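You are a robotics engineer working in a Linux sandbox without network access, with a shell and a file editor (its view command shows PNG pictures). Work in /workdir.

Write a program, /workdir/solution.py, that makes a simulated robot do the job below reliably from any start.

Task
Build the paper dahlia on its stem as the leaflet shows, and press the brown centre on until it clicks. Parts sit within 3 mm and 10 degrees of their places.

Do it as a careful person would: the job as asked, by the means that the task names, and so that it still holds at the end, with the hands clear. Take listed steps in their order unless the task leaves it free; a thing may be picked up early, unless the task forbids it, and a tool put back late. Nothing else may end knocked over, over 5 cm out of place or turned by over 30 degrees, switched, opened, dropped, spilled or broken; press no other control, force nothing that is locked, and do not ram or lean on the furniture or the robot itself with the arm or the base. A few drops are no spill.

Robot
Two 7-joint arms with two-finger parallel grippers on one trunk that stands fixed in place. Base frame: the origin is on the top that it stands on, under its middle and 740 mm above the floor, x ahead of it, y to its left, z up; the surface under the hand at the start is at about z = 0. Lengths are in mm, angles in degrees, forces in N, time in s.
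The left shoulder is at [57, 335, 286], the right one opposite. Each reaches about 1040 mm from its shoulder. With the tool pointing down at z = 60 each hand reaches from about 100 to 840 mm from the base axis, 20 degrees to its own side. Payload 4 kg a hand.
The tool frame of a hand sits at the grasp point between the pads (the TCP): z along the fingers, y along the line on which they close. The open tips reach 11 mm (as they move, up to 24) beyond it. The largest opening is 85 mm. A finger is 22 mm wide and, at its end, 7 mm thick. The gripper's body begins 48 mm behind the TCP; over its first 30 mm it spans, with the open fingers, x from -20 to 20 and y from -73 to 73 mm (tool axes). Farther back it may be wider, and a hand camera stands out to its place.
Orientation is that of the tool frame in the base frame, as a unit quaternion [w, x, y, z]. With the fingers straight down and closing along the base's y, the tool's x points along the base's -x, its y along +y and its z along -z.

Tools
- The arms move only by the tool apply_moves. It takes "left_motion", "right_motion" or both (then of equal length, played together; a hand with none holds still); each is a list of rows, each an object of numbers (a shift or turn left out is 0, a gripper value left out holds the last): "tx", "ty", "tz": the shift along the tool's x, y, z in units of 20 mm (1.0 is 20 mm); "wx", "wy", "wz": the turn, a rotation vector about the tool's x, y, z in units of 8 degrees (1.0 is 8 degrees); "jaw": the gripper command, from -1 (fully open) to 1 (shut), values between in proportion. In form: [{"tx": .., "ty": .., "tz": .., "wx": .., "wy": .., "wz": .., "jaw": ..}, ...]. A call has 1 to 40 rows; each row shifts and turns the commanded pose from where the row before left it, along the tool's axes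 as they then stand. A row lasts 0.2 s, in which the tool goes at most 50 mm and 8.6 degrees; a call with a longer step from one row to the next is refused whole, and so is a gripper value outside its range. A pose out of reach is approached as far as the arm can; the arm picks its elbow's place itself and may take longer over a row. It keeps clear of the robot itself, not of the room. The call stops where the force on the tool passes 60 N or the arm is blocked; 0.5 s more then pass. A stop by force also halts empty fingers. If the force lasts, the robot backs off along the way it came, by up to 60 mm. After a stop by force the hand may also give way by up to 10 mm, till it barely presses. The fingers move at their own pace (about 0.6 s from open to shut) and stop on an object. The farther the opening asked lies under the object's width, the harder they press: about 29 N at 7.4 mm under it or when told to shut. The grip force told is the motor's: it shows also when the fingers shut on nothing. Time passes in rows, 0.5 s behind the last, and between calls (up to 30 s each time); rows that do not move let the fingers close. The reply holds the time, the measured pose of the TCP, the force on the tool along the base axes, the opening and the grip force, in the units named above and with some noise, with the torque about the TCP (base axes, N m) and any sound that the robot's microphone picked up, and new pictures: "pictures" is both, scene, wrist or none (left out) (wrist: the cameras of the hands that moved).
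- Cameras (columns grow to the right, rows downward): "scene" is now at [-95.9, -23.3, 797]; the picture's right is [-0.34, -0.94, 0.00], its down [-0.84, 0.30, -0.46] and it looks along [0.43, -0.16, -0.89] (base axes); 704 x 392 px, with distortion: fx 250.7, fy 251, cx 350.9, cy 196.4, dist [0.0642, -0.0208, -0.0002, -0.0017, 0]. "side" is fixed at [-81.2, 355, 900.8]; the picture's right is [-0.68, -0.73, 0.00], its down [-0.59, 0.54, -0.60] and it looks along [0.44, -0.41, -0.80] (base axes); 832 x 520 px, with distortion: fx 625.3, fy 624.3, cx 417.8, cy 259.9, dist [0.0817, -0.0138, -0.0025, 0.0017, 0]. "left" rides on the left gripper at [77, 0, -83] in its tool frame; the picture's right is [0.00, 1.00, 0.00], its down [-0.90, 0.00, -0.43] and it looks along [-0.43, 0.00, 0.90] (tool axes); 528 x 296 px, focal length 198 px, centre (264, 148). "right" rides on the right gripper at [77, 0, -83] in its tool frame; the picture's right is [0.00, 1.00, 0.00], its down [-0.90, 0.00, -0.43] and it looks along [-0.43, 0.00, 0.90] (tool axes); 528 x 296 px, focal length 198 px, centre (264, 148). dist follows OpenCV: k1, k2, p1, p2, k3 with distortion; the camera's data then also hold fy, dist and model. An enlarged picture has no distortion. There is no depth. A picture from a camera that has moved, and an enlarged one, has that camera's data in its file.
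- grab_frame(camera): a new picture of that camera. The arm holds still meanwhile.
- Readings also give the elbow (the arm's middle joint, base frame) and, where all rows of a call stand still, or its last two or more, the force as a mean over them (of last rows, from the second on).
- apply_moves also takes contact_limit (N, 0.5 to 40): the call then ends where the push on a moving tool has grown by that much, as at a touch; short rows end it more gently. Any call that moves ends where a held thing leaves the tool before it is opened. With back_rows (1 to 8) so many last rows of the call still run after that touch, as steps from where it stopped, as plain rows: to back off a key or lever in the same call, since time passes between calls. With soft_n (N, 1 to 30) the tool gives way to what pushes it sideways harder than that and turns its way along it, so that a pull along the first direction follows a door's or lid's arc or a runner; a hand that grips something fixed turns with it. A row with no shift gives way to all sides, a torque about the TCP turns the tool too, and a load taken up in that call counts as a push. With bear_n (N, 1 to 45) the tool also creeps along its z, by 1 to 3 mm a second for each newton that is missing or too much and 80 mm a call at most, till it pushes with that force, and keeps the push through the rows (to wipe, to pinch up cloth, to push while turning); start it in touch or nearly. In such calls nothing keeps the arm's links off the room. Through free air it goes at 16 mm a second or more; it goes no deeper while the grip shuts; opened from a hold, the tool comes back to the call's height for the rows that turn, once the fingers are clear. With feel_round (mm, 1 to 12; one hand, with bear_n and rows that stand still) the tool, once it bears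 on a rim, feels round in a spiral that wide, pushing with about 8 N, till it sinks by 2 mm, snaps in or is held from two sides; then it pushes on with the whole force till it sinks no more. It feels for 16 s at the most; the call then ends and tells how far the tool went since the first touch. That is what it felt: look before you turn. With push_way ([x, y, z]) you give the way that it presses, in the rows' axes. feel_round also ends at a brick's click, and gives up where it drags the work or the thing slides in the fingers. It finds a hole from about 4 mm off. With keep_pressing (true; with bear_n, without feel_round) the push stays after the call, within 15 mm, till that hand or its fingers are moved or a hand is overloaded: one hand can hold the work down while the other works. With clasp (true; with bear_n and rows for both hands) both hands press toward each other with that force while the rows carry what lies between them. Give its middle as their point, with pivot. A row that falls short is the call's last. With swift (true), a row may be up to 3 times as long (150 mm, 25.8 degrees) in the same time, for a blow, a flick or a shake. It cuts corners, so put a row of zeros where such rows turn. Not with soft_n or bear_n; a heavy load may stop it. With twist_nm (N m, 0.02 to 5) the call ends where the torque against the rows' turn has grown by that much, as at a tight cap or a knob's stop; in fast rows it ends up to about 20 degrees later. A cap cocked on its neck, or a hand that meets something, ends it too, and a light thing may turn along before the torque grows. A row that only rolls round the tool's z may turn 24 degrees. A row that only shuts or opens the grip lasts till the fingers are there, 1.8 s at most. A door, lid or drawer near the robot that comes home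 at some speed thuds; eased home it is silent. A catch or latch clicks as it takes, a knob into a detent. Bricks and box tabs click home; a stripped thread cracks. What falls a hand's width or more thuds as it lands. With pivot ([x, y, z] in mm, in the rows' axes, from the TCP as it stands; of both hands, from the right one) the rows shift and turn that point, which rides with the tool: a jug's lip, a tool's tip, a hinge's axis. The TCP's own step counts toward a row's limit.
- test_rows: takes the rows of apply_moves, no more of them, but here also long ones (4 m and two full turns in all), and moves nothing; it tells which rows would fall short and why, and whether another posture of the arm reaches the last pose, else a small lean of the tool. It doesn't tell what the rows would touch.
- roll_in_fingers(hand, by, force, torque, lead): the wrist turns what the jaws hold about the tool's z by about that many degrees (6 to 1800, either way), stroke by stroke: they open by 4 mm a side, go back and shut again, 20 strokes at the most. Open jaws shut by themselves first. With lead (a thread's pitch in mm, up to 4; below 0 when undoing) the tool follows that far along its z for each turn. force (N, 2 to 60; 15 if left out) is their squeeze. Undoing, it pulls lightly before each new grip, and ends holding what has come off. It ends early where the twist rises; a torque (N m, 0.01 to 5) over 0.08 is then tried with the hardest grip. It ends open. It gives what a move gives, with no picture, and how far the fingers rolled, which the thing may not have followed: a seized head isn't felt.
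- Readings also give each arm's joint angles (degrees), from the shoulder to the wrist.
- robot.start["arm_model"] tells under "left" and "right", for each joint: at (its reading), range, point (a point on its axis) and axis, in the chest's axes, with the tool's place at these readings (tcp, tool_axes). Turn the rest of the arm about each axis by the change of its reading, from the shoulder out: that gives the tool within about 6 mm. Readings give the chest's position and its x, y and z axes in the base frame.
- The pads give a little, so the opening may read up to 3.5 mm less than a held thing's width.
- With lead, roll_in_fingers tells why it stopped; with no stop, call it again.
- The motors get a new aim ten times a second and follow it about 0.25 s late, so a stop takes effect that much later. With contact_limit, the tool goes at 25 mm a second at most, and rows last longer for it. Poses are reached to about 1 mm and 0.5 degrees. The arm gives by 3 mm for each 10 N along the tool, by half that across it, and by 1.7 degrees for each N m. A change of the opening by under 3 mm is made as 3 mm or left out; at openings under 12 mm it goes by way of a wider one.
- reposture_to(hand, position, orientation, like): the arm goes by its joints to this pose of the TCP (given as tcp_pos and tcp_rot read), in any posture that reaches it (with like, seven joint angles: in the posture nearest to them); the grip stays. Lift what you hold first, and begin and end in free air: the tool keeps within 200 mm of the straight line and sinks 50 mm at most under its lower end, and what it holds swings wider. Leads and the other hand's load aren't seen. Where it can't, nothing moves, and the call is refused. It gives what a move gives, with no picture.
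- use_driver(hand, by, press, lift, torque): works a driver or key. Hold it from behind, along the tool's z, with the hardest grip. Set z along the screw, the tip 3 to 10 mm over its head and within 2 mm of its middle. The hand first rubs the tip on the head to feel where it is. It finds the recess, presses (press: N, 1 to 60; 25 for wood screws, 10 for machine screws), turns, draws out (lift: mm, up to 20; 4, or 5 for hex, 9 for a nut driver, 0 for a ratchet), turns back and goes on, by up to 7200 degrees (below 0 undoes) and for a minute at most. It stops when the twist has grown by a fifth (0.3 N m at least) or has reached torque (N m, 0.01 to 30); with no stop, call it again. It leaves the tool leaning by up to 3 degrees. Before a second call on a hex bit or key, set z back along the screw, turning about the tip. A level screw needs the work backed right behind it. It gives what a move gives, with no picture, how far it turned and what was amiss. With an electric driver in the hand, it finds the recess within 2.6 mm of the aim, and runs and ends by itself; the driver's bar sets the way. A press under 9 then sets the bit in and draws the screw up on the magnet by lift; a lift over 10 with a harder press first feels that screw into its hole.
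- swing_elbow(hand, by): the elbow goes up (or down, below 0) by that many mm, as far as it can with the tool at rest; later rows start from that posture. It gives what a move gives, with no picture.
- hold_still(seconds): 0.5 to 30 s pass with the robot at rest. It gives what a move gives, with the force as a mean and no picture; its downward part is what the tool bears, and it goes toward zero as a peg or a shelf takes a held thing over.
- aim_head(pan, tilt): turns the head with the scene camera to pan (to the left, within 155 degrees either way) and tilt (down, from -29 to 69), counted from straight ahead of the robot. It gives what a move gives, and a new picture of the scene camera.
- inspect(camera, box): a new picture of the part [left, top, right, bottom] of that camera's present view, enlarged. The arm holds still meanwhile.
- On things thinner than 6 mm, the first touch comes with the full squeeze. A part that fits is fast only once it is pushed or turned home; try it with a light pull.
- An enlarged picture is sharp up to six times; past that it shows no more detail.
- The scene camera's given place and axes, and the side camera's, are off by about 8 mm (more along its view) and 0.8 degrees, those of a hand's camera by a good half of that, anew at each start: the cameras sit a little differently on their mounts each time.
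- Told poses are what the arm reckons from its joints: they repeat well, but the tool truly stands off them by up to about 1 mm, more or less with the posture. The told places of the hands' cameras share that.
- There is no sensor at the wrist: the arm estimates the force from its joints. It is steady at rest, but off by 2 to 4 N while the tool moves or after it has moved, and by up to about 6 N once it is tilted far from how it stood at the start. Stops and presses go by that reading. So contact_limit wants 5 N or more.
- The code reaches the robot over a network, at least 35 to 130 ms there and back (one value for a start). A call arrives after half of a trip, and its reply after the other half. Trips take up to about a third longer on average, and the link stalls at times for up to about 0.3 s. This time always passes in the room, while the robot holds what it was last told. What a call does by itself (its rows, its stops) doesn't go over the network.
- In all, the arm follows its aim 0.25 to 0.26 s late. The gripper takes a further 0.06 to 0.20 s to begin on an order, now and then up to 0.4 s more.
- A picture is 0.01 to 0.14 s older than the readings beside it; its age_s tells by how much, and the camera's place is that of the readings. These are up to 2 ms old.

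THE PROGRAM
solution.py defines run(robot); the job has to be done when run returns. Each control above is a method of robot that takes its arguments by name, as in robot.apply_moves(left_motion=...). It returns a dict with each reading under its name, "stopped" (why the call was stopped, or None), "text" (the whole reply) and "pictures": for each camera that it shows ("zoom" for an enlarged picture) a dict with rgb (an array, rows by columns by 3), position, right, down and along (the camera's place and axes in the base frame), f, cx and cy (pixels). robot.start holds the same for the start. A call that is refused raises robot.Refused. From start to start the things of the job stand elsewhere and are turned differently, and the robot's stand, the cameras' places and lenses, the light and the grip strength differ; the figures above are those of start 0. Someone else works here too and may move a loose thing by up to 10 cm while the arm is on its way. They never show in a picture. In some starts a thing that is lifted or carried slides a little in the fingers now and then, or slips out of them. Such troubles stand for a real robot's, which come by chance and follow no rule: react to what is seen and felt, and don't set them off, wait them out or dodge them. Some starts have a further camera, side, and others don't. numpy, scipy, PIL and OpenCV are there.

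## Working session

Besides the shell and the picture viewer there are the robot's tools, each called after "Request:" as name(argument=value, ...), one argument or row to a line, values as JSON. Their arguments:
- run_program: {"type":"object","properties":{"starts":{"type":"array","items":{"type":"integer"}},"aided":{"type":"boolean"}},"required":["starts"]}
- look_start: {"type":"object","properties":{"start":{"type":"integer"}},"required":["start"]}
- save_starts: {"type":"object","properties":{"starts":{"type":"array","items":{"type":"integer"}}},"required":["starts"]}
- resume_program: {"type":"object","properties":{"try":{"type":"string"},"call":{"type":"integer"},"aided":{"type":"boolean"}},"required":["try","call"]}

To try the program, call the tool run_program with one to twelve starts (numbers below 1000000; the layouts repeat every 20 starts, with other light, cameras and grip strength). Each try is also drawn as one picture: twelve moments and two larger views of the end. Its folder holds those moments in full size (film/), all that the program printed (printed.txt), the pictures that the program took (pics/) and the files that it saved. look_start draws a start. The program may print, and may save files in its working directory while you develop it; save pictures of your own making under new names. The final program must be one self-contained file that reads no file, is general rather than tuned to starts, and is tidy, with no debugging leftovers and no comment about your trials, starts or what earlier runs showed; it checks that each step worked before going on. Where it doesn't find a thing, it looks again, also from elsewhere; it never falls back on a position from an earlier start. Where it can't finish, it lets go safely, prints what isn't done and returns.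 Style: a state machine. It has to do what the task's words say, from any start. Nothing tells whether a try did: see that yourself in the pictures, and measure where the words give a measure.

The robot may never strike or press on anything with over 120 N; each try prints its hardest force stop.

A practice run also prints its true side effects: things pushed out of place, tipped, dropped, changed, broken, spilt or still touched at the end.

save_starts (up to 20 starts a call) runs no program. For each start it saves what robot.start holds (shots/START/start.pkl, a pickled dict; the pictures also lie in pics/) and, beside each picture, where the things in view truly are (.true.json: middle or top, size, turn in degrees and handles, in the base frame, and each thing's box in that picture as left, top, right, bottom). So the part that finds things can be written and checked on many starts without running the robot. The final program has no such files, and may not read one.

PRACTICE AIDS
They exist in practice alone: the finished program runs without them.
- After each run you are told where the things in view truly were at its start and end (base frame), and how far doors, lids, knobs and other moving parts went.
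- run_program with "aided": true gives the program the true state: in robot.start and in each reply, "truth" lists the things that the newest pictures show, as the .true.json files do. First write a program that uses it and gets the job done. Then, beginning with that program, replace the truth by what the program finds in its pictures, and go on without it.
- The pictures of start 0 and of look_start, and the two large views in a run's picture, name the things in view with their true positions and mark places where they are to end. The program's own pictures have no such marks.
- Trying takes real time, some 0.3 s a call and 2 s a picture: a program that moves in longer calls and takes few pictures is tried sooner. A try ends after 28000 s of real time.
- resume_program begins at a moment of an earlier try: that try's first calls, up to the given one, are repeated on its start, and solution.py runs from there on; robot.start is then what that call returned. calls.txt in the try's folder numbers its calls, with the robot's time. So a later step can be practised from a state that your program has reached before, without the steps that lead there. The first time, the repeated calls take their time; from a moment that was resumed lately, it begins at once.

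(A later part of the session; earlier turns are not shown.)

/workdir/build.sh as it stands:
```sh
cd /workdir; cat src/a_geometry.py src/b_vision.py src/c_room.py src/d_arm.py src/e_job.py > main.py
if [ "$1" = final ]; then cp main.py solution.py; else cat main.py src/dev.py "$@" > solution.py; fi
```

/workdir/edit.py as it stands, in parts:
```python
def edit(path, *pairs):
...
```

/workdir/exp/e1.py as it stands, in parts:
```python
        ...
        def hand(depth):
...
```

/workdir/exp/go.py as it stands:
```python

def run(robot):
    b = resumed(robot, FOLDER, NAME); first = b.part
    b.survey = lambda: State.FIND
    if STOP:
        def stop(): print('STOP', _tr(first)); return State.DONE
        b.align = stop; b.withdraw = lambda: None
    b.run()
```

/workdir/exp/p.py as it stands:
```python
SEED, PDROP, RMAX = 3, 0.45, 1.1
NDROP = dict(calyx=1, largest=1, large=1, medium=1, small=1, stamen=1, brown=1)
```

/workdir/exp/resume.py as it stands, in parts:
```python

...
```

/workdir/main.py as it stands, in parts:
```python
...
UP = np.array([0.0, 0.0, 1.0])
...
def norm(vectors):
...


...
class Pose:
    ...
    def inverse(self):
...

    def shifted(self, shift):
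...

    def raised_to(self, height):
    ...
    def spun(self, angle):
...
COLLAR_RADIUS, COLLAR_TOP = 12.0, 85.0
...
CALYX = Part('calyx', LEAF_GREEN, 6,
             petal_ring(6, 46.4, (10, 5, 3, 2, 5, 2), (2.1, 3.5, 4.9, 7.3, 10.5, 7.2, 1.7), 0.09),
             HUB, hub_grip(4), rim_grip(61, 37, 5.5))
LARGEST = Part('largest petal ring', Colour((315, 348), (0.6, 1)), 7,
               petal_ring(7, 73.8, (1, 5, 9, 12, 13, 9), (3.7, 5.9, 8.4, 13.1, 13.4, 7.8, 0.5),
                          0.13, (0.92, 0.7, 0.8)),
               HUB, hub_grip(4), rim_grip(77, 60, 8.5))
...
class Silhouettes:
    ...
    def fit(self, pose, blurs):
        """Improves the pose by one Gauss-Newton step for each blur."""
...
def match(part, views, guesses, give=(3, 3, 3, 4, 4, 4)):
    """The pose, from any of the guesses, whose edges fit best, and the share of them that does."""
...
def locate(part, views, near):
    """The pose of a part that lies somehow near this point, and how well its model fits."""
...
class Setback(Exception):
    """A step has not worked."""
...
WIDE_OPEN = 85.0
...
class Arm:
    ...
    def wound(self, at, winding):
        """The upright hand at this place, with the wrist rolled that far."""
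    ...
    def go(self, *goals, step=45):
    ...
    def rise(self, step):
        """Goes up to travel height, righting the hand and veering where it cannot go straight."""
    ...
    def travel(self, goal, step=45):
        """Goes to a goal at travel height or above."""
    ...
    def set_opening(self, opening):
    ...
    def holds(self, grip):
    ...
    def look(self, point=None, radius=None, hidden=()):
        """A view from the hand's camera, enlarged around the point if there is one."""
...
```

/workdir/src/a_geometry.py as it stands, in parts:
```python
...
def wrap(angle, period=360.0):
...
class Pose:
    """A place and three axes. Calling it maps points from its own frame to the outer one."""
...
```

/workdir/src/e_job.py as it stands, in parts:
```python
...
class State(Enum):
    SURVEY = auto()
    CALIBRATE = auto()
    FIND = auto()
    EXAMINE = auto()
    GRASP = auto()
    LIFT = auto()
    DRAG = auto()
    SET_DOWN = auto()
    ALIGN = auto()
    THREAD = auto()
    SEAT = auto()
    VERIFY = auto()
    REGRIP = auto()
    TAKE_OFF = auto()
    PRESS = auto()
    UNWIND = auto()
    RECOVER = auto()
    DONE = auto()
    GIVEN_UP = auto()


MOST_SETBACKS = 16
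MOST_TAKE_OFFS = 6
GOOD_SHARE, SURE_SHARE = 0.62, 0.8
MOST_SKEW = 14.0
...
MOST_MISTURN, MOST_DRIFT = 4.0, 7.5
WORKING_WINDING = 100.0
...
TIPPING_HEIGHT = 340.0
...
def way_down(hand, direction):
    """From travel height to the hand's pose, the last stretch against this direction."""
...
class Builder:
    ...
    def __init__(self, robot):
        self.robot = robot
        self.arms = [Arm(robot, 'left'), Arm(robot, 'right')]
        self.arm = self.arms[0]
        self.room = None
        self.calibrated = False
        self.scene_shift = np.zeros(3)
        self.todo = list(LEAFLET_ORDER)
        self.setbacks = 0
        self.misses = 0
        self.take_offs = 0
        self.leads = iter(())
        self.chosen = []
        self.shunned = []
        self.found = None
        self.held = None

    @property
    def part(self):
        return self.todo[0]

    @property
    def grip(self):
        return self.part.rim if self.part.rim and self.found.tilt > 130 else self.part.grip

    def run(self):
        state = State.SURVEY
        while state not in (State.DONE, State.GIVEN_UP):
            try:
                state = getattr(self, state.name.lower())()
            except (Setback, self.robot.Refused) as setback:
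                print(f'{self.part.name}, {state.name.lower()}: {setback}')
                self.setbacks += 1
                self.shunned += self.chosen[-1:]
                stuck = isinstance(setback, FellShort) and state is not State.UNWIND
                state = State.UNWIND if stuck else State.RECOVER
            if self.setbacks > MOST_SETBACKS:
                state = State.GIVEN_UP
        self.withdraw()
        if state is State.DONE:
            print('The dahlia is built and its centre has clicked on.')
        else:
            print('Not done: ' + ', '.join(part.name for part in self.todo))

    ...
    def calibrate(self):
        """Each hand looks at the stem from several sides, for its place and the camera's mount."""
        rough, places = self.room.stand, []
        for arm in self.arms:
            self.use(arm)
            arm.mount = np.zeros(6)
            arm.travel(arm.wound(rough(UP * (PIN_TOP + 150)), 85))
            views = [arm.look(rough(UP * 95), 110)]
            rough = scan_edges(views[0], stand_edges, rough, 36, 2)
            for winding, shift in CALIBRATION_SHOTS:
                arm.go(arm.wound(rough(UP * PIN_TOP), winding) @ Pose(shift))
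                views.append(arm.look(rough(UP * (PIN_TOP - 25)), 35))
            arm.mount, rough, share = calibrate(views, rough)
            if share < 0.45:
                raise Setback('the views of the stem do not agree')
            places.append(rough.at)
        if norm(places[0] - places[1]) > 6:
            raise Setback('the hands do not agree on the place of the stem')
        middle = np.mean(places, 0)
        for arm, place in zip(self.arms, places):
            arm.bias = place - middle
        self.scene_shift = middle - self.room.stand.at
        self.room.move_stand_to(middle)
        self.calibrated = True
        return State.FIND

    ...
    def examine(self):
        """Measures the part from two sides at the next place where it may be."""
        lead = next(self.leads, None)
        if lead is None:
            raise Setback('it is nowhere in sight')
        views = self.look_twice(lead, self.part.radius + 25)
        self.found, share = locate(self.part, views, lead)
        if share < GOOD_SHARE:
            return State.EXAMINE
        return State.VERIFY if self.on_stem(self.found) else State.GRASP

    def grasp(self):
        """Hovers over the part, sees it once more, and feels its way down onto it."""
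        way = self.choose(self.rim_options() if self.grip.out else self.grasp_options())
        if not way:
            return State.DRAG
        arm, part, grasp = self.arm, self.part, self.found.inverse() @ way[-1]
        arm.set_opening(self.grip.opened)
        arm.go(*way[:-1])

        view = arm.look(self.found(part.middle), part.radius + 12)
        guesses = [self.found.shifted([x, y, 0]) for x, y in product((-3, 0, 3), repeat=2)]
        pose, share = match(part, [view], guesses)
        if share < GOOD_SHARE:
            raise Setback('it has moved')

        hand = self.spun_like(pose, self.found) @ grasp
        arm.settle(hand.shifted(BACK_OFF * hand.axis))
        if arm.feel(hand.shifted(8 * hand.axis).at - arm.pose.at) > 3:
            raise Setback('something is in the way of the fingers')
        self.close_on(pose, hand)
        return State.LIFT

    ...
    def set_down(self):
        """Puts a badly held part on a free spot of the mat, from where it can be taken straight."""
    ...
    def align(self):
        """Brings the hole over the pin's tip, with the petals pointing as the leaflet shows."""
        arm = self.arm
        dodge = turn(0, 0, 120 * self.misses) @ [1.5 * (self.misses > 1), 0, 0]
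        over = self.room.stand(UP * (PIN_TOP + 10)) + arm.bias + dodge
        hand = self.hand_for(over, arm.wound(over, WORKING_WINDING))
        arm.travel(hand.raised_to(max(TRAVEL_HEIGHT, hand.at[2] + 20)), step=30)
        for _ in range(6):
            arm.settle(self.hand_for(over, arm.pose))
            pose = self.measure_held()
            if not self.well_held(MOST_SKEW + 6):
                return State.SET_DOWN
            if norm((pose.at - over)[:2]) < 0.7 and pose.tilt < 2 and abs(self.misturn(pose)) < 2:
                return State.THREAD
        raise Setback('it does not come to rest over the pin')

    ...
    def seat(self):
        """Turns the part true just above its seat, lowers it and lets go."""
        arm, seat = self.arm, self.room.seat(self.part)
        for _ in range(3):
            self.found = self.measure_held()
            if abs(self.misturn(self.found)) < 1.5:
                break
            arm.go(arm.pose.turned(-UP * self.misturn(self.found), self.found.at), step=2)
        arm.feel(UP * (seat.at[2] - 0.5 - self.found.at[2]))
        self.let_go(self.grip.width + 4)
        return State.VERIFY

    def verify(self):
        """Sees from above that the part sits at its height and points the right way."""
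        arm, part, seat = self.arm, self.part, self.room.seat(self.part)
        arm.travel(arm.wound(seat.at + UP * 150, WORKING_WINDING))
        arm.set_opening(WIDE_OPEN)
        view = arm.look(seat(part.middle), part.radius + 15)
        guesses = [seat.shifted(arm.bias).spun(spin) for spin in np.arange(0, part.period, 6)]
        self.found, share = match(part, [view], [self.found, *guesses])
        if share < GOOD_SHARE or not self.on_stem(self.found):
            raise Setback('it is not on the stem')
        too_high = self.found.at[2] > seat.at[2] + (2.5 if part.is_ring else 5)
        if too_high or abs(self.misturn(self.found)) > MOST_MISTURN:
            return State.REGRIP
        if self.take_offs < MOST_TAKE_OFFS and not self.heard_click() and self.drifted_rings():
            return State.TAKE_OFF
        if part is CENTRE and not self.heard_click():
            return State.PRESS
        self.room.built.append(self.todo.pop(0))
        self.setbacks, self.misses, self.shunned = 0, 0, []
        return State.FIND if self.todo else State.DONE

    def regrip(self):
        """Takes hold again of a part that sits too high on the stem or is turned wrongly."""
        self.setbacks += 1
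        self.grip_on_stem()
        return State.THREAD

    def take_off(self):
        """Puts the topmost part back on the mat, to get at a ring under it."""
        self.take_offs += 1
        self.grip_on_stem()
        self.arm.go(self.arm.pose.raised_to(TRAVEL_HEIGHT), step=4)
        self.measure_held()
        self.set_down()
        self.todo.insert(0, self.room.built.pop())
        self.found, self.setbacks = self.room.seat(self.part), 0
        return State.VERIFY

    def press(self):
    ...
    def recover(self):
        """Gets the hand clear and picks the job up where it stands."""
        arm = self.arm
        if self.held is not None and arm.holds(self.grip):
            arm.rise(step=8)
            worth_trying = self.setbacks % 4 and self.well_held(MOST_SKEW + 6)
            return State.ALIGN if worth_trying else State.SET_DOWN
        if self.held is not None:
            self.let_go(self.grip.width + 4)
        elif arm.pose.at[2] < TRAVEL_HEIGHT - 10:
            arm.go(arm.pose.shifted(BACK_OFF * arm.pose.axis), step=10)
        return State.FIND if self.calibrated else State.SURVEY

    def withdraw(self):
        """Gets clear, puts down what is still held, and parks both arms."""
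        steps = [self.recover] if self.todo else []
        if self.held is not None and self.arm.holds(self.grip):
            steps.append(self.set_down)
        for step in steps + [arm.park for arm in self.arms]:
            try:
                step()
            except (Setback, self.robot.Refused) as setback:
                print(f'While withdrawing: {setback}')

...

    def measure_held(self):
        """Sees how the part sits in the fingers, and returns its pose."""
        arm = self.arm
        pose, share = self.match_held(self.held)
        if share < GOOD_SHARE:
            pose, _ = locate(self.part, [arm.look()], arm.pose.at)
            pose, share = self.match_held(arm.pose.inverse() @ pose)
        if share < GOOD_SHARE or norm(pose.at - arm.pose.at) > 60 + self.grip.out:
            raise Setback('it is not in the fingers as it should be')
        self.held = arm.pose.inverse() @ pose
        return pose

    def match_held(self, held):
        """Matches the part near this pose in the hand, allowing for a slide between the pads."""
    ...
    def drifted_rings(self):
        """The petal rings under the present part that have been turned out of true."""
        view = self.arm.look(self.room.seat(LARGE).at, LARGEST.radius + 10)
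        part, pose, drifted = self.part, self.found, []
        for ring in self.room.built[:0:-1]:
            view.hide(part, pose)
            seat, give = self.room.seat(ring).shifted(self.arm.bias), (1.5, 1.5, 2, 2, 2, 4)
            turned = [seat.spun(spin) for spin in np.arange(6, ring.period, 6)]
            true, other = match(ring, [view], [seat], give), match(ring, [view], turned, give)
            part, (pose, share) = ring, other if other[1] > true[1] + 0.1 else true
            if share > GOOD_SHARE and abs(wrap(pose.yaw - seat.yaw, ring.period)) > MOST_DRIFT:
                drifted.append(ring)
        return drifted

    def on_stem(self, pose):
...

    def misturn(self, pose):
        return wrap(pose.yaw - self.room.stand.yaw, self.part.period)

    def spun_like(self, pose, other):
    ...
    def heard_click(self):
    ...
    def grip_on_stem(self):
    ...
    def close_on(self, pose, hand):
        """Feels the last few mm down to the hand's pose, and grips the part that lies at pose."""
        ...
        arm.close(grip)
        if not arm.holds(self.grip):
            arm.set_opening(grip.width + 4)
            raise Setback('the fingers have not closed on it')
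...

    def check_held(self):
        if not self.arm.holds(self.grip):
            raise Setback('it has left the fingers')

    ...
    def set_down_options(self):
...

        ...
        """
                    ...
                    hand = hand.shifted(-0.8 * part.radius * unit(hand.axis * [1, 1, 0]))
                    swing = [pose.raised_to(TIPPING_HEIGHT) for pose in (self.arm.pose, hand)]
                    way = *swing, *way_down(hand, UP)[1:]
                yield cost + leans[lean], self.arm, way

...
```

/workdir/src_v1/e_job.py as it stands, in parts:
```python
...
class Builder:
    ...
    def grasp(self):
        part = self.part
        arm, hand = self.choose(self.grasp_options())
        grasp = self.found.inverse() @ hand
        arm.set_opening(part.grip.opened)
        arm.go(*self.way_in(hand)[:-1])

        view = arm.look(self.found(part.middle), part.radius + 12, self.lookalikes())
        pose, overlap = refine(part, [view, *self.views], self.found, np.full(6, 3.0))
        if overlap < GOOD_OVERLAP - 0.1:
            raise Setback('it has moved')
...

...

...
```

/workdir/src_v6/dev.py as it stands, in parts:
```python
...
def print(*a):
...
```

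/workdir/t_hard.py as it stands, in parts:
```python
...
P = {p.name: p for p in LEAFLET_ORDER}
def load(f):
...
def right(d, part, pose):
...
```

```bash
cd /workdir && sed -i 's/scan_edges(views\[0\], stand_edges, rough, 36, 2)/scan_edges(views[0], stand_edges, rough, 50, 2)/' src/e_job.py && cat > t_share.py <<'EOF'
from t_hard import *
import collections
S = collections.defaultdict(list); W = collections.defaultdict(list); best = collections.defaultdict(float)
for f in sorted(glob.glob('runs/*/d*.pkl')):
    if int(f[5:8]) < 18: continue
    d = pickle.load(open(f, 'rb'))
    if not d['truth']: continue
    part = P[d['part']]; st = f.split('_')[2]; st = 'held' if st in ('lift', 'align', 'seat', 'take') else st
    pose = Pose(*d['pose']); ok = right(d, part, pose)
    if st == 'verify' and ok and part.is_ring and abs(wrap(pose.yaw - d['truth']['yaw'], part.period)) > 6: continue
    (S if ok else W)[st, part.name.split()[0]].append((round(float(d['share']), 2), f[5:8] + f[14:].split('_')[0]))
for k in sorted(S): print(k, len(S[k]), 'low', sorted(S[k])[:3], 'med', np.median([s for s, _ in S[k]]), '| wrong', sorted(W[k])[::-1][:2])
EOF
python3 t_share.py
```

```text
('examine', 'brown') 61 low [(0.73, '032134/d003'), (0.82, '022134/d118'), (0.87, '01987/d077')] med 0.98 | wrong [(0.48, '01990/d086'), (0.46, '01990/d090')]
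('examine', 'calyx') 83 low [(0.86, '01987/d004'), (0.94, '01986/d004'), (0.94, '01987/d001')] med 1.0 | wrong [(0.72, '034143/d089'), (0.54, '034143/d104')]
('examine', 'large') 87 low [(0.84, '01990/d023'), (0.9, '01985/d018'), (0.91, '021111/d014')] med 1.0 | wrong [(0.44, '022135/d024'), (0.41, '022126/d025')]
('examine', 'largest') 76 low [(0.86, '021111/d007'), (0.88, '021119/d010'), (0.89, '022123/d014')] med 0.975 | wrong [(0.47, '034152/d008'), (0.26, '034152/d007')]
('examine', 'medium') 158 low [(0.57, '01983/d061'), (0.58, '01983/d049'), (0.59, '01983/d046')] med 0.97 | wrong [(0.48, '01983/d053'), (0.48, '01983/d038')]
('examine', 'small') 82 low [(0.71, '01851/d035'), (0.75, '034147/d049'), (0.84, '022126/d053')] med 0.96 | wrong []
('examine', 'stamen') 66 low [(0.62, '01851/d054'), (0.82, '021115/d049'), (0.83, '034147/d066')] med 0.88 | wrong [(0.6, '01980/d068'), (0.57, '01980/d074')]
('grasp', 'brown') 57 low [(0.92, '03390/d002'), (0.95, '021109/d067'), (0.96, '01859/d069')] med 0.98 | wrong [(0.2, '034152/d076')]
('grasp', 'calyx') 75 low [(0.86, '030127/d002'), (0.96, '01990/d005'), (0.97, '01985/d002')] med 0.99 | wrong []
('grasp', 'large') 70 low [(0.82, '024130/d002'), (0.82, '034140/d021'), (0.91, '020102/d018')] med 0.99 | wrong [(0.45, '021117/d015'), (0.38, '022130/d017')]
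('grasp', 'largest') 65 low [(0.9, '020100/d008'), (0.91, '022123/d015'), (0.94, '01870/d009')] med 0.97 | wrong [(0.34, '01980/d014'), (0.27, '01982/d012')]
('grasp', 'medium') 75 low [(0.71, '028122/d002'), (0.73, '026122/d002'), (0.91, '01980/d041')] med 0.99 | wrong []
('grasp', 'small') 63 low [(0.78, '022135/d056'), (0.78, '034152/d040'), (0.81, '01851/d036')] med 0.89 | wrong [(0.17, '01876/d036')]
('grasp', 'stamen') 64 low [(0.87, '021117/d053'), (0.88, '01875/d057'), (0.9, '01874/d050')] med 0.92 | wrong [(0.23, '021105/d054'), (0.19, '01875/d055')]
('held', 'brown') 187 low [(0.8, '03390/d025'), (0.9, '01851/d072'), (0.9, '021116/d072')] med 0.96 | wrong [(0.6, '03390/d009'), (0.58, '03390/d014')]
('held', 'calyx') 224 low [(0.68, '01873/d007'), (0.69, '01873/d006'), (0.75, '01986/d008')] med 0.94 | wrong [(0.54, '034147/d009')]
('held', 'large') 228 low [(0.72, '024130/d004'), (0.74, '024130/d003'), (0.78, '020102/d024')] med 0.94 | wrong [(0.55, '020102/d023')]
('held', 'largest') 232 low [(0.77, '021119/d016'), (0.78, '020102/d014'), (0.79, '021119/d015')] med 0.95 | wrong []
('held', 'medium') 232 low [(0.7, '01875/d032'), (0.7, '01875/d033'), (0.72, '01990/d034')] med 0.92 | wrong []
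('held', 'small') 333 low [(0.41, '022134/d078'), (0.43, '022134/d063'), (0.5, '022134/d068')] med 0.78 | wrong [(0.8, '01861/d045'), (0.78, '01861/d046')]
('held', 'stamen') 187 low [(0.84, '021117/d054'), (0.85, '01859/d058'), (0.85, '01990/d063')] med 0.91 | wrong []
('lip', 'large') 5 low [(0.72, '023130/d006'), (0.76, '023130/d005'), (0.97, '023130/d002')] med 0.97 | wrong []
('verify', 'brown') 81 low [(0.91, '01986/d087'), (0.91, '034152/d084'), (0.92, '01851/d075')] med 0.97 | wrong []
('verify', 'calyx') 54 low [(0.85, '021119/d009'), (0.88, '01981/d008'), (0.88, '01985/d007')] med 0.91 | wrong []
('verify', 'large') 396 low [(0.38, '034157/d086'), (0.42, '01986/d084'), (0.5, '01990/d070')] med 0.94 | wrong []
('verify', 'largest') 437 low [(0.28, '022135/d074'), (0.3, '022135/d050'), (0.39, '022135/d036')] med 0.97 | wrong []
('verify', 'medium') 280 low [(0.44, '01875/d049'), (0.46, '02098/d063'), (0.47, '02098/d048')] med 0.96 | wrong []
('verify', 'small') 213 low [(0.87, '021120/d084'), (0.88, '01859/d078'), (0.89, '01859/d077')] med 0.94 | wrong []
('verify', 'stamen') 125 low [(0.66, '034158/d087'), (0.69, '034158/d086'), (0.7, '021115/d074')] med 0.79 | wrong []
```

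```bash
cd /workdir && grep -h -B1 -A3 "d045\|d046" runs/018_start61/log.txt | cut -c1-200 | head -12; for r in runs/02[01]* runs/034*; do awk '/^\[/{st=$1; p=$2} p=="small" && (st=="[lift]"||st=="[align]"||st=="[seat]") && /rel at/{printf "%s ", $2} END{print ""}' $r/log.txt; done | grep . ; python3 mont.py pics/m.png 3 0.85 0 runs/018_start61/d045*.jpg runs/022_start134/d078*.jpg runs/034_start158/d087*.jpg
```

```text
   d044 0.77 at[315.1 -72.9 176.8] lean[3.7 0.7] yaw -89.3 | rel at[ -5.3   1.6 -30.2] lean[2.7 5.5] yaw -10.6 w 20.0  TRUE c[314.0, -74.0, 193.0] yaw -29.0 tilt 3 z[173.0, 213.0]
   d045 0.80 at[314.9 -75.8 174. ] lean[-0.1  0. ] yaw -89.9 | rel at[ -1.8   1.1 -34.3] lean[2.4 1.2] yaw -10.8 w 20.0  TRUE c[314.0, -73.0, 194.0] yaw -30.0 tilt 4 z[174.0, 214.0]
   d046 0.78 at[315.  -75.9 173.8] lean[-0.3 -0. ] yaw -89.9 | rel at[ -1.6   1.1 -34.6] lean[2.5 1. ] yaw -10.8 w 20.0  TRUE c[314.0, -73.0, 194.0] yaw -30.0 tilt 4 z[174.0, 214.0]
[thread] small petal ring #337 t=436.8 right
     #338 t=442.9 apply_moves stopped=stopped in row 11 (right hand): touch heard=None [315.6, -77.1, 194.1] [-0.3, -0.9, -0.4] w 20.0 []
     #340 t=445.0 apply_moves stopped=stopped in row 4 (right hand): touch heard=None [315.3, -76.8, 194.1] [-0.4, -1.9, -0.5] w 20.0 []
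0.84 0.80 0.81 0.82 0.74 0.73 
0.79 0.78 0.81 0.81 0.66 0.47 0.75 0.66 
0.85 0.84 0.85 0.78 0.77 
0.75 0.78 0.81 0.80 0.75 0.74 
0.84 0.81 0.83 0.76 0.77 
0.81 0.83 0.82 
0.86 0.81 0.89 0.81 0.74 0.76 
0.87 0.84 0.86 0.81 0.72 0.76 
0.86 0.80 0.78 0.80 
0.78 0.82 0.73 0.75 0.75 0.74 0.71 0.64 
0.80 0.82 0.81 0.81 0.75 0.74 
0.82 0.83 0.76 0.76 0.76 0.77 
0.81 0.77 0.76 0.84 0.83 0.81 0.75 0.77 
0.86 0.80 0.80 0.81 0.74 0.77 
0.81 0.80 0.74 0.72 
0.84 0.75 0.79 0.77 0.79 0.78 0.77 0.81 0.75 0.79 0.77 0.80 0.78 0.78 
0.76 0.78 0.79 0.79 0.83 0.76 0.73 0.78 0.76 
0.78 0.80 0.83 0.79 0.79 0.75 0.75 
0.79 0.81 0.78 0.77 0.81 0.76 0.74 
0.81 0.84 0.85 0.85 0.81 0.81 0.78 0.78 
0.79 0.77 0.71 0.71 0.72 0.69 0.73 0.73 0.68 0.71 
0.78 0.77 0.86 0.74 0.71 0.77 0.76 0.79 0.79 0.73 0.71 
0.81 0.79 0.79 0.81 0.80 0.81 0.79 0.79 0.80 0.80 0.84 0.81 0.80 0.80 0.75 0.74 
0.73 0.78 0.78 0.77 0.75 0.76 0.72 0.71 
```

View /workdir/pics/m.png

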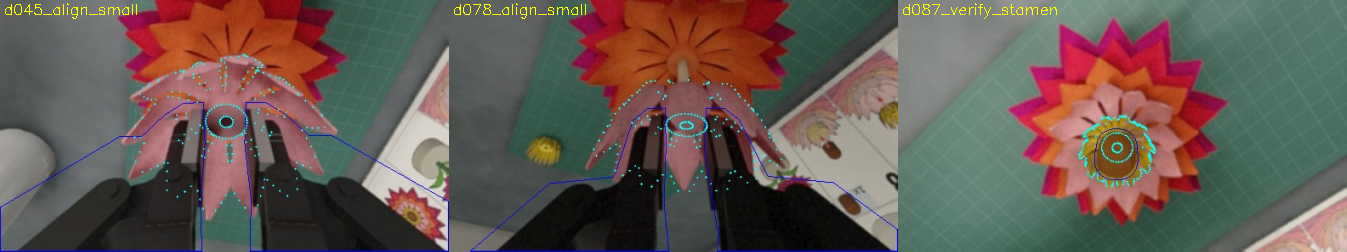

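```bash
cd /workdir && python3 - <<'EOF'
from edit import edit
edit('src/e_job.py',
 ("""    EXAMINE = auto()
""", """    EXAMINE = auto()
    RECHECK = auto()
"""),
 ("GOOD_SHARE, SURE_SHARE = 0.62, 0.8", "FAIR_SHARE, GOOD_SHARE, SURE_SHARE = 0.55, 0.62, 0.8"),
 ("""    def run(self):
        state""", '''    @property
    def holding(self):
        return self.held is not None and self.arm.holds(self.grip)

    @property
    def least_share(self):
        """How much of a model's edge has to fit. After some setbacks a poorer view has to do."""
        return GOOD_SHARE if self.setbacks < 3 else FAIR_SHARE

    def run(self):
        state'''),
 ("""        if share < GOOD_SHARE:
            return State.EXAMINE
        return State.VERIFY if self.on_stem(self.found) else State.GRASP
""", '''        if share < self.least_share:
            return State.EXAMINE
        if self.on_stem(self.found):
            return State.VERIFY
        calyx_in_doubt = self.part is LARGEST and self.setbacks and self.found.at[2] < COLLAR_TOP
        return State.RECHECK if calyx_in_doubt else State.GRASP

    def recheck(self):
        """Sees whether a mishap has turned the calyx, before the largest ring hides it for good."""
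        pose, share = self.see_on_stem(CALYX)
        turned = share > GOOD_SHARE and abs(self.misturn(CALYX, pose)) > MOST_DRIFT
        return self.step_back() if turned and self.steps_back < MOST_STEPS_BACK else State.GRASP
'''),
 ("""        if share < GOOD_SHARE:
            raise Setback('it has moved')""", """        if share < self.least_share:
            raise Setback('it has moved')"""),
 ("""        if not way:
            raise Setback('there is no place to put it down')
""", """        if not way:
            self.arm.travel(self.arm.home, step=25)
            raise Setback('there is no place to put it down')
"""),
 ("""            if norm((pose.at - over)[:2]) < 0.7 and pose.tilt < 2 and abs(self.misturn(pose)) < 2:
""", """            centred = norm((pose.at - over)[:2]) < 0.7
            if centred and pose.tilt < 2 and abs(self.misturn(self.part, pose)) < 2:
"""),
 ("""            if abs(self.misturn(self.found)) < 1.5:
                break
            arm.go(arm.pose.turned(-UP * self.misturn(self.found), self.found.at), step=2)
""", """            misturn = self.misturn(self.part, self.found)
            if abs(misturn) < 1.5:
                break
            arm.go(arm.pose.turned(-UP * misturn, self.found.at), step=2)
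"""),
 ("""        arm, part, seat = self.arm, self.part, self.room.seat(self.part)
        arm.travel(arm.wound(seat.at + UP * 150, WORKING_WINDING))
        arm.set_opening(WIDE_OPEN)
        view = arm.look(seat(part.middle), part.radius + 15)
        guesses = [seat.shifted(arm.bias).spun(spin) for spin in np.arange(0, part.period, 6)]
        self.found, share = match(part, [view], [self.found, *guesses])
        if share < GOOD_SHARE or not self.on_stem(self.found):
            raise Setback('it is not on the stem')
        too_high = self.found.at[2] > seat.at[2] + (2.5 if part.is_ring else 5)
        if too_high or abs(self.misturn(self.found)) > MOST_MISTURN:
            return State.REGRIP
        if self.take_offs < MOST_TAKE_OFFS and not self.heard_click() and self.drifted_rings():
""", """        part = self.part
        self.found, share = self.see_on_stem(part, self.found)
        if share < self.least_share or not self.on_stem(self.found):
            raise Setback('it is not on the stem')
        too_high = self.found.at[2] > self.room.seat(part).at[2] + (2.5 if part.is_ring else 5)
        if too_high or abs(self.misturn(part, self.found)) > MOST_MISTURN:
            return State.REGRIP
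        if self.steps_back < MOST_STEPS_BACK and not self.heard_click() and self.drifted_rings():
"""),
 ("""        self.take_offs += 1
        self.grip_on_stem()
""", """        self.grip_on_stem()
"""),
 ("""        self.todo.insert(0, self.room.built.pop())
        self.found, self.setbacks = self.room.seat(self.part), 0
        return State.VERIFY
""", """        return self.step_back()
"""),
 ("""        if self.held is not None and arm.holds(self.grip):
            arm.rise(step=8)
""", """        if self.holding:
            arm.rise(step=8)
"""),
 ('''    def withdraw(self):
        """Gets clear, puts down what is still held, and parks both arms."""
        steps = [self.recover] if self.todo else []
        if self.held is not None and self.arm.holds(self.grip):
            steps.append(self.set_down)
        for step''', '''    def step_back(self):
        """Takes up the last finished step of the leaflet again."""
        self.todo.insert(0, self.room.built.pop())
        self.found = self.room.seat(self.part)
        self.steps_back, self.setbacks = self.steps_back + 1, 0
        return State.VERIFY

    def withdraw(self):
        """Gets clear, puts down what is still held, and parks both arms."""
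        def put_down():
            if self.holding:
                self.set_down()

        steps = [self.recover, put_down, put_down] if self.todo else []
        for step'''),
 ("""    def measure_held(self):
""", """    def see_on_stem(self, part, *guesses):
        arm, seat = self.arm, self.room.seat(part)
        arm.travel(arm.wound(seat.at + UP * 150, WORKING_WINDING))
        arm.set_opening(WIDE_OPEN)
        view = arm.look(seat(part.middle), part.radius + 15)
        seated = [seat.shifted(arm.bias).spun(spin) for spin in np.arange(0, part.period, 6)]
        return match(part, [view], [*guesses, *seated])

    def measure_held(self):
"""),
 ("""        if share < GOOD_SHARE:
            pose, _ = locate(self.part, [arm.look()], arm.pose.at)
            pose, share = self.match_held(arm.pose.inverse() @ pose)
        if share < GOOD_SHARE or norm""", """        if share < self.least_share:
            pose, _ = locate(self.part, [arm.look()], arm.pose.at)
            pose, share = self.match_held(arm.pose.inverse() @ pose)
        if share < self.least_share or norm"""),
 ("abs(wrap(pose.yaw - seat.yaw, ring.period)) > MOST_DRIFT", "abs(self.misturn(ring, pose)) > MOST_DRIFT"),
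 ("""    def misturn(self, pose):
        return wrap(pose.yaw - self.room.stand.yaw, self.part.period)
""", """    def misturn(self, part, pose):
        return wrap(pose.yaw - self.room.stand.yaw, part.period)
"""),
 ("MOST_TAKE_OFFS = 6", "MOST_STEPS_BACK = 6"),
 ("        self.take_offs = 0\n", "        self.steps_back = 0\n"),
 ("""        if not self.arm.holds(self.grip):
            raise Setback('it has left the fingers')""", """        if not self.holding:
            raise Setback('it has left the fingers')"""),
 ("""        if not arm.holds(self.grip):
            arm.set_opening(grip.width + 4)""", """        if not arm.holds(grip):
            arm.set_opening(grip.width + 4)"""),
 ("""                    swing = [pose.raised_to(TIPPING_HEIGHT) for pose in (self.arm.pose, hand)]
                    way = *swing, *way_down(hand, UP)[1:]
""", """                    swung = hand.raised_to(TIPPING_HEIGHT)
                    way = Pose(swung.at).spun(swung.yaw), swung, *way_down(hand, UP)[1:]
"""))
EOF
sh build.sh; awk 'length>100' main.py; python3 -m pyflakes main.py 2>/dev/null; grep -n "take_offs\|misturn(" main.py; grep -n -A3 "DROP largest" runs/034_start149/log.txt | cut -c1-120; echo "FOLDER, NAME, STOP, MOST_SETBACKS = '034_start140', 'large', 1, 6" > exp/p.py; sh build.sh exp/p.py exp/resume.py exp/go.py
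```

```text
1132:        turned = share > GOOD_SHARE and abs(self.misturn(CALYX, pose)) > MOST_DRIFT
1210:            if centred and pose.tilt < 2 and abs(self.misturn(self.part, pose)) < 2:
1228:            misturn = self.misturn(self.part, self.found)
1243:        if too_high or abs(self.misturn(part, self.found)) > MOST_MISTURN:
1412:            if share > GOOD_SHARE and abs(self.misturn(ring, pose)) > MOST_DRIFT:
1420:    def misturn(self, part, pose):
42:DROP largest petal ring at [ 48.9  85.3 220.4] r=97
43-largest petal ring, align: dropped
44-[recover] largest petal ring #148 t=192.8 left
45-[find] largest petal ring #150 t=195.6 left
```

Request:
resume_program(
  try="034_start140",
  call=232,
  aided=true,
)

```text
start 140: the program ran to its end; ended at 420 s after 86 calls; force stops 0; side effects: dahlia ring is still touched; picture: runs/037_start140/film.png
truly, at the start (base frame, mm): calyx middle [235.0, -197.0, 14.0], turned 175.0 degrees; largest petal ring middle [415.0, 152.0, 16.0], turned -90.0 degrees; large petal ring middle [422.0, -237.0, 20.0], turned -90.0 degrees; medium petal ring middle [234.0, 262.0, 24.0], turned -35.0 degrees; small petal ring middle [501.0, 302.0, 25.0], turned 64.0 degrees; stamen ring middle [152.0, -311.0, 12.0], turned 20.0 degrees; flower centre middle [244.0, 120.0, 23.0], turned -56.0 degrees; dahlia leaflet middle [640.0, -28.0, 133.0], turned -88.0 degrees; dahlia project board middle [360.0, -25.0, 5.0], turned -90.0 degrees; dahlia stem stand middle [315.0, -25.0, 86.0], turned -90.0 degrees
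truly, at the end (base frame, mm): calyx middle [315.0, -25.0, 99.0], turned 151.0 degrees; largest petal ring middle [313.0, -27.0, 111.0], turned -140.0 degrees; large petal ring middle [246.0, -231.0, 210.0], turned -162.0 degrees; medium petal ring middle [234.0, 262.0, 24.0], turned -35.0 degrees; small petal ring middle [501.0, 302.0, 25.0], turned 64.0 degrees; stamen ring middle [152.0, -311.0, 12.0], turned 20.0 degrees; flower centre middle [244.0, 120.0, 23.0], turned -56.0 degrees; dahlia stem stand middle [315.0, -25.0, 86.0], turned -90.0 degrees; dahlia project board middle [360.0, -25.0, 5.0], turned -90.0 degrees
STOP  TRUE c[246.0, -231.0, 210.0] yaw -162.0 tilt 0 z[199.0, 222.0]
The dahlia is built and its centre has clicked on.
```

```bash
cd /workdir && cut -c1-170 runs/035_start140/log.txt | sed -n '/set_down/,/\[grasp/p' | head -20; echo "FOLDER, NAME, STOP, MOST_SETBACKS = '034_start143', 'calyx', 1, 6" > exp/p.py; sh build.sh exp/p.py exp/resume.py exp/go.py
```

```text
cut: runs/035_start140/log.txt: No such file or directory
```

Request:
resume_program(
  try="034_start143",
  call=131,
  aided=true,
)

```text
start 143: the program ran to its end; ended at 219 s after 34 calls; force stops 0; side effects: dahlia calyx is still touched; picture: runs/038_start143/film.png
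truly, at the start (base frame, mm): calyx middle [199.0, -260.0, 11.0], turned -53.0 degrees; largest petal ring middle [415.0, 102.0, 16.0], turned -90.0 degrees; large petal ring middle [404.0, -276.0, 20.0], turned 10.0 degrees; medium petal ring middle [214.0, 255.0, 24.0], turned 51.0 degrees; small petal ring middle [270.0, 75.0, 25.0], turned -90.0 degrees; stamen ring middle [230.0, -429.0, 21.0], turned -70.0 degrees; flower centre middle [501.0, 234.0, 23.0], turned 116.0 degrees; dahlia leaflet middle [638.0, -61.0, 133.0], turned -91.0 degrees; dahlia stem stand middle [315.0, -75.0, 86.0], turned -90.0 degrees; dahlia project board middle [360.0, -75.0, 5.0], turned -90.0 degrees
truly, at the end (base frame, mm): calyx middle [426.0, 262.0, 356.0], turned 142.0 degrees; largest petal ring middle [415.0, 102.0, 16.0], turned -90.0 degrees; large petal ring middle [404.0, -276.0, 20.0], turned 10.0 degrees; medium petal ring middle [214.0, 255.0, 24.0], turned 51.0 degrees; small petal ring middle [270.0, 75.0, 25.0], turned -90.0 degrees; stamen ring middle [230.0, -429.0, 21.0], turned -70.0 degrees; flower centre middle [501.0, 234.0, 23.0], turned 116.0 degrees
calyx, lift: the left arm fell short
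STOP  TRUE c[426.0, 263.0, 356.0] yaw 142.0 tilt 12 z[337.0, 375.0]
The dahlia is built and its centre has clicked on.
```

```bash
cd /workdir && cut -c1-190 runs/036_start143/log.txt | grep -v "test_rows\|ELBOW" | head -50
```

```text
cut: runs/036_start143/log.txt: No such file or directory
```

```bash
cd /workdir; ls; ls runs | tail -8; wc -l src/*.py; cat build.sh
```

```text
a.txt
b.txt
build.sh
cal.py
chk.py
chkend.py
col.py
ctrl_calyx.npy
ctrl_large.npy
ctrl_largest.npy
ctrl_medium.npy
ctrl_small.npy
ctrl_stamen.npy
drops.sh
edit.py
exp
hard.pkl
hub.py
hue.pkl
lib0.py
lib1.py
main.py
mkset.py
mont.py
pics
q.py
q2.py
q3.py
raw.py
rel.py
runs
set1.pkl
shape.py
shape2.py
shape3.py
shape4.py
shape5.py
shape_calyx.npy
shape_large.npy
shape_largest.npy
shape_medium.npy
shape_small.npy
shape_stamen.npy
shots
solution.py
src
src_v1
src_v2
src_v3
src_v4
src_v5
src_v6
start0
t_cap.py
t_cast.py
t_dim.py
t_edge.py
t_exam.py
t_hard.py
t_hard2.py
t_held.py
t_hue.py
t_hue2.py
t_loc.py
t_m2.py
t_mask.py
t_reg.py
t_rim.py
t_room.py
t_scan.py
t_share.py
t_skew.py
t_wb.py
tab.py
vis.py
034_start147
034_start149
034_start152
034_start154
034_start157
034_start158
037_start140
038_start143
  241 src/a_geometry.py
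  349 src/b_vision.py
  149 src/c_room.py
  204 src/d_arm.py
   85 src/dev.py
  664 src/e_job.py
 1692 total
cd /workdir; cat src/a_geometry.py src/b_vision.py src/c_room.py src/d_arm.py src/e_job.py > main.py
if [ "$1" = final ]; then cp main.py solution.py; else cat main.py src/dev.py "$@" > solution.py; fi
```

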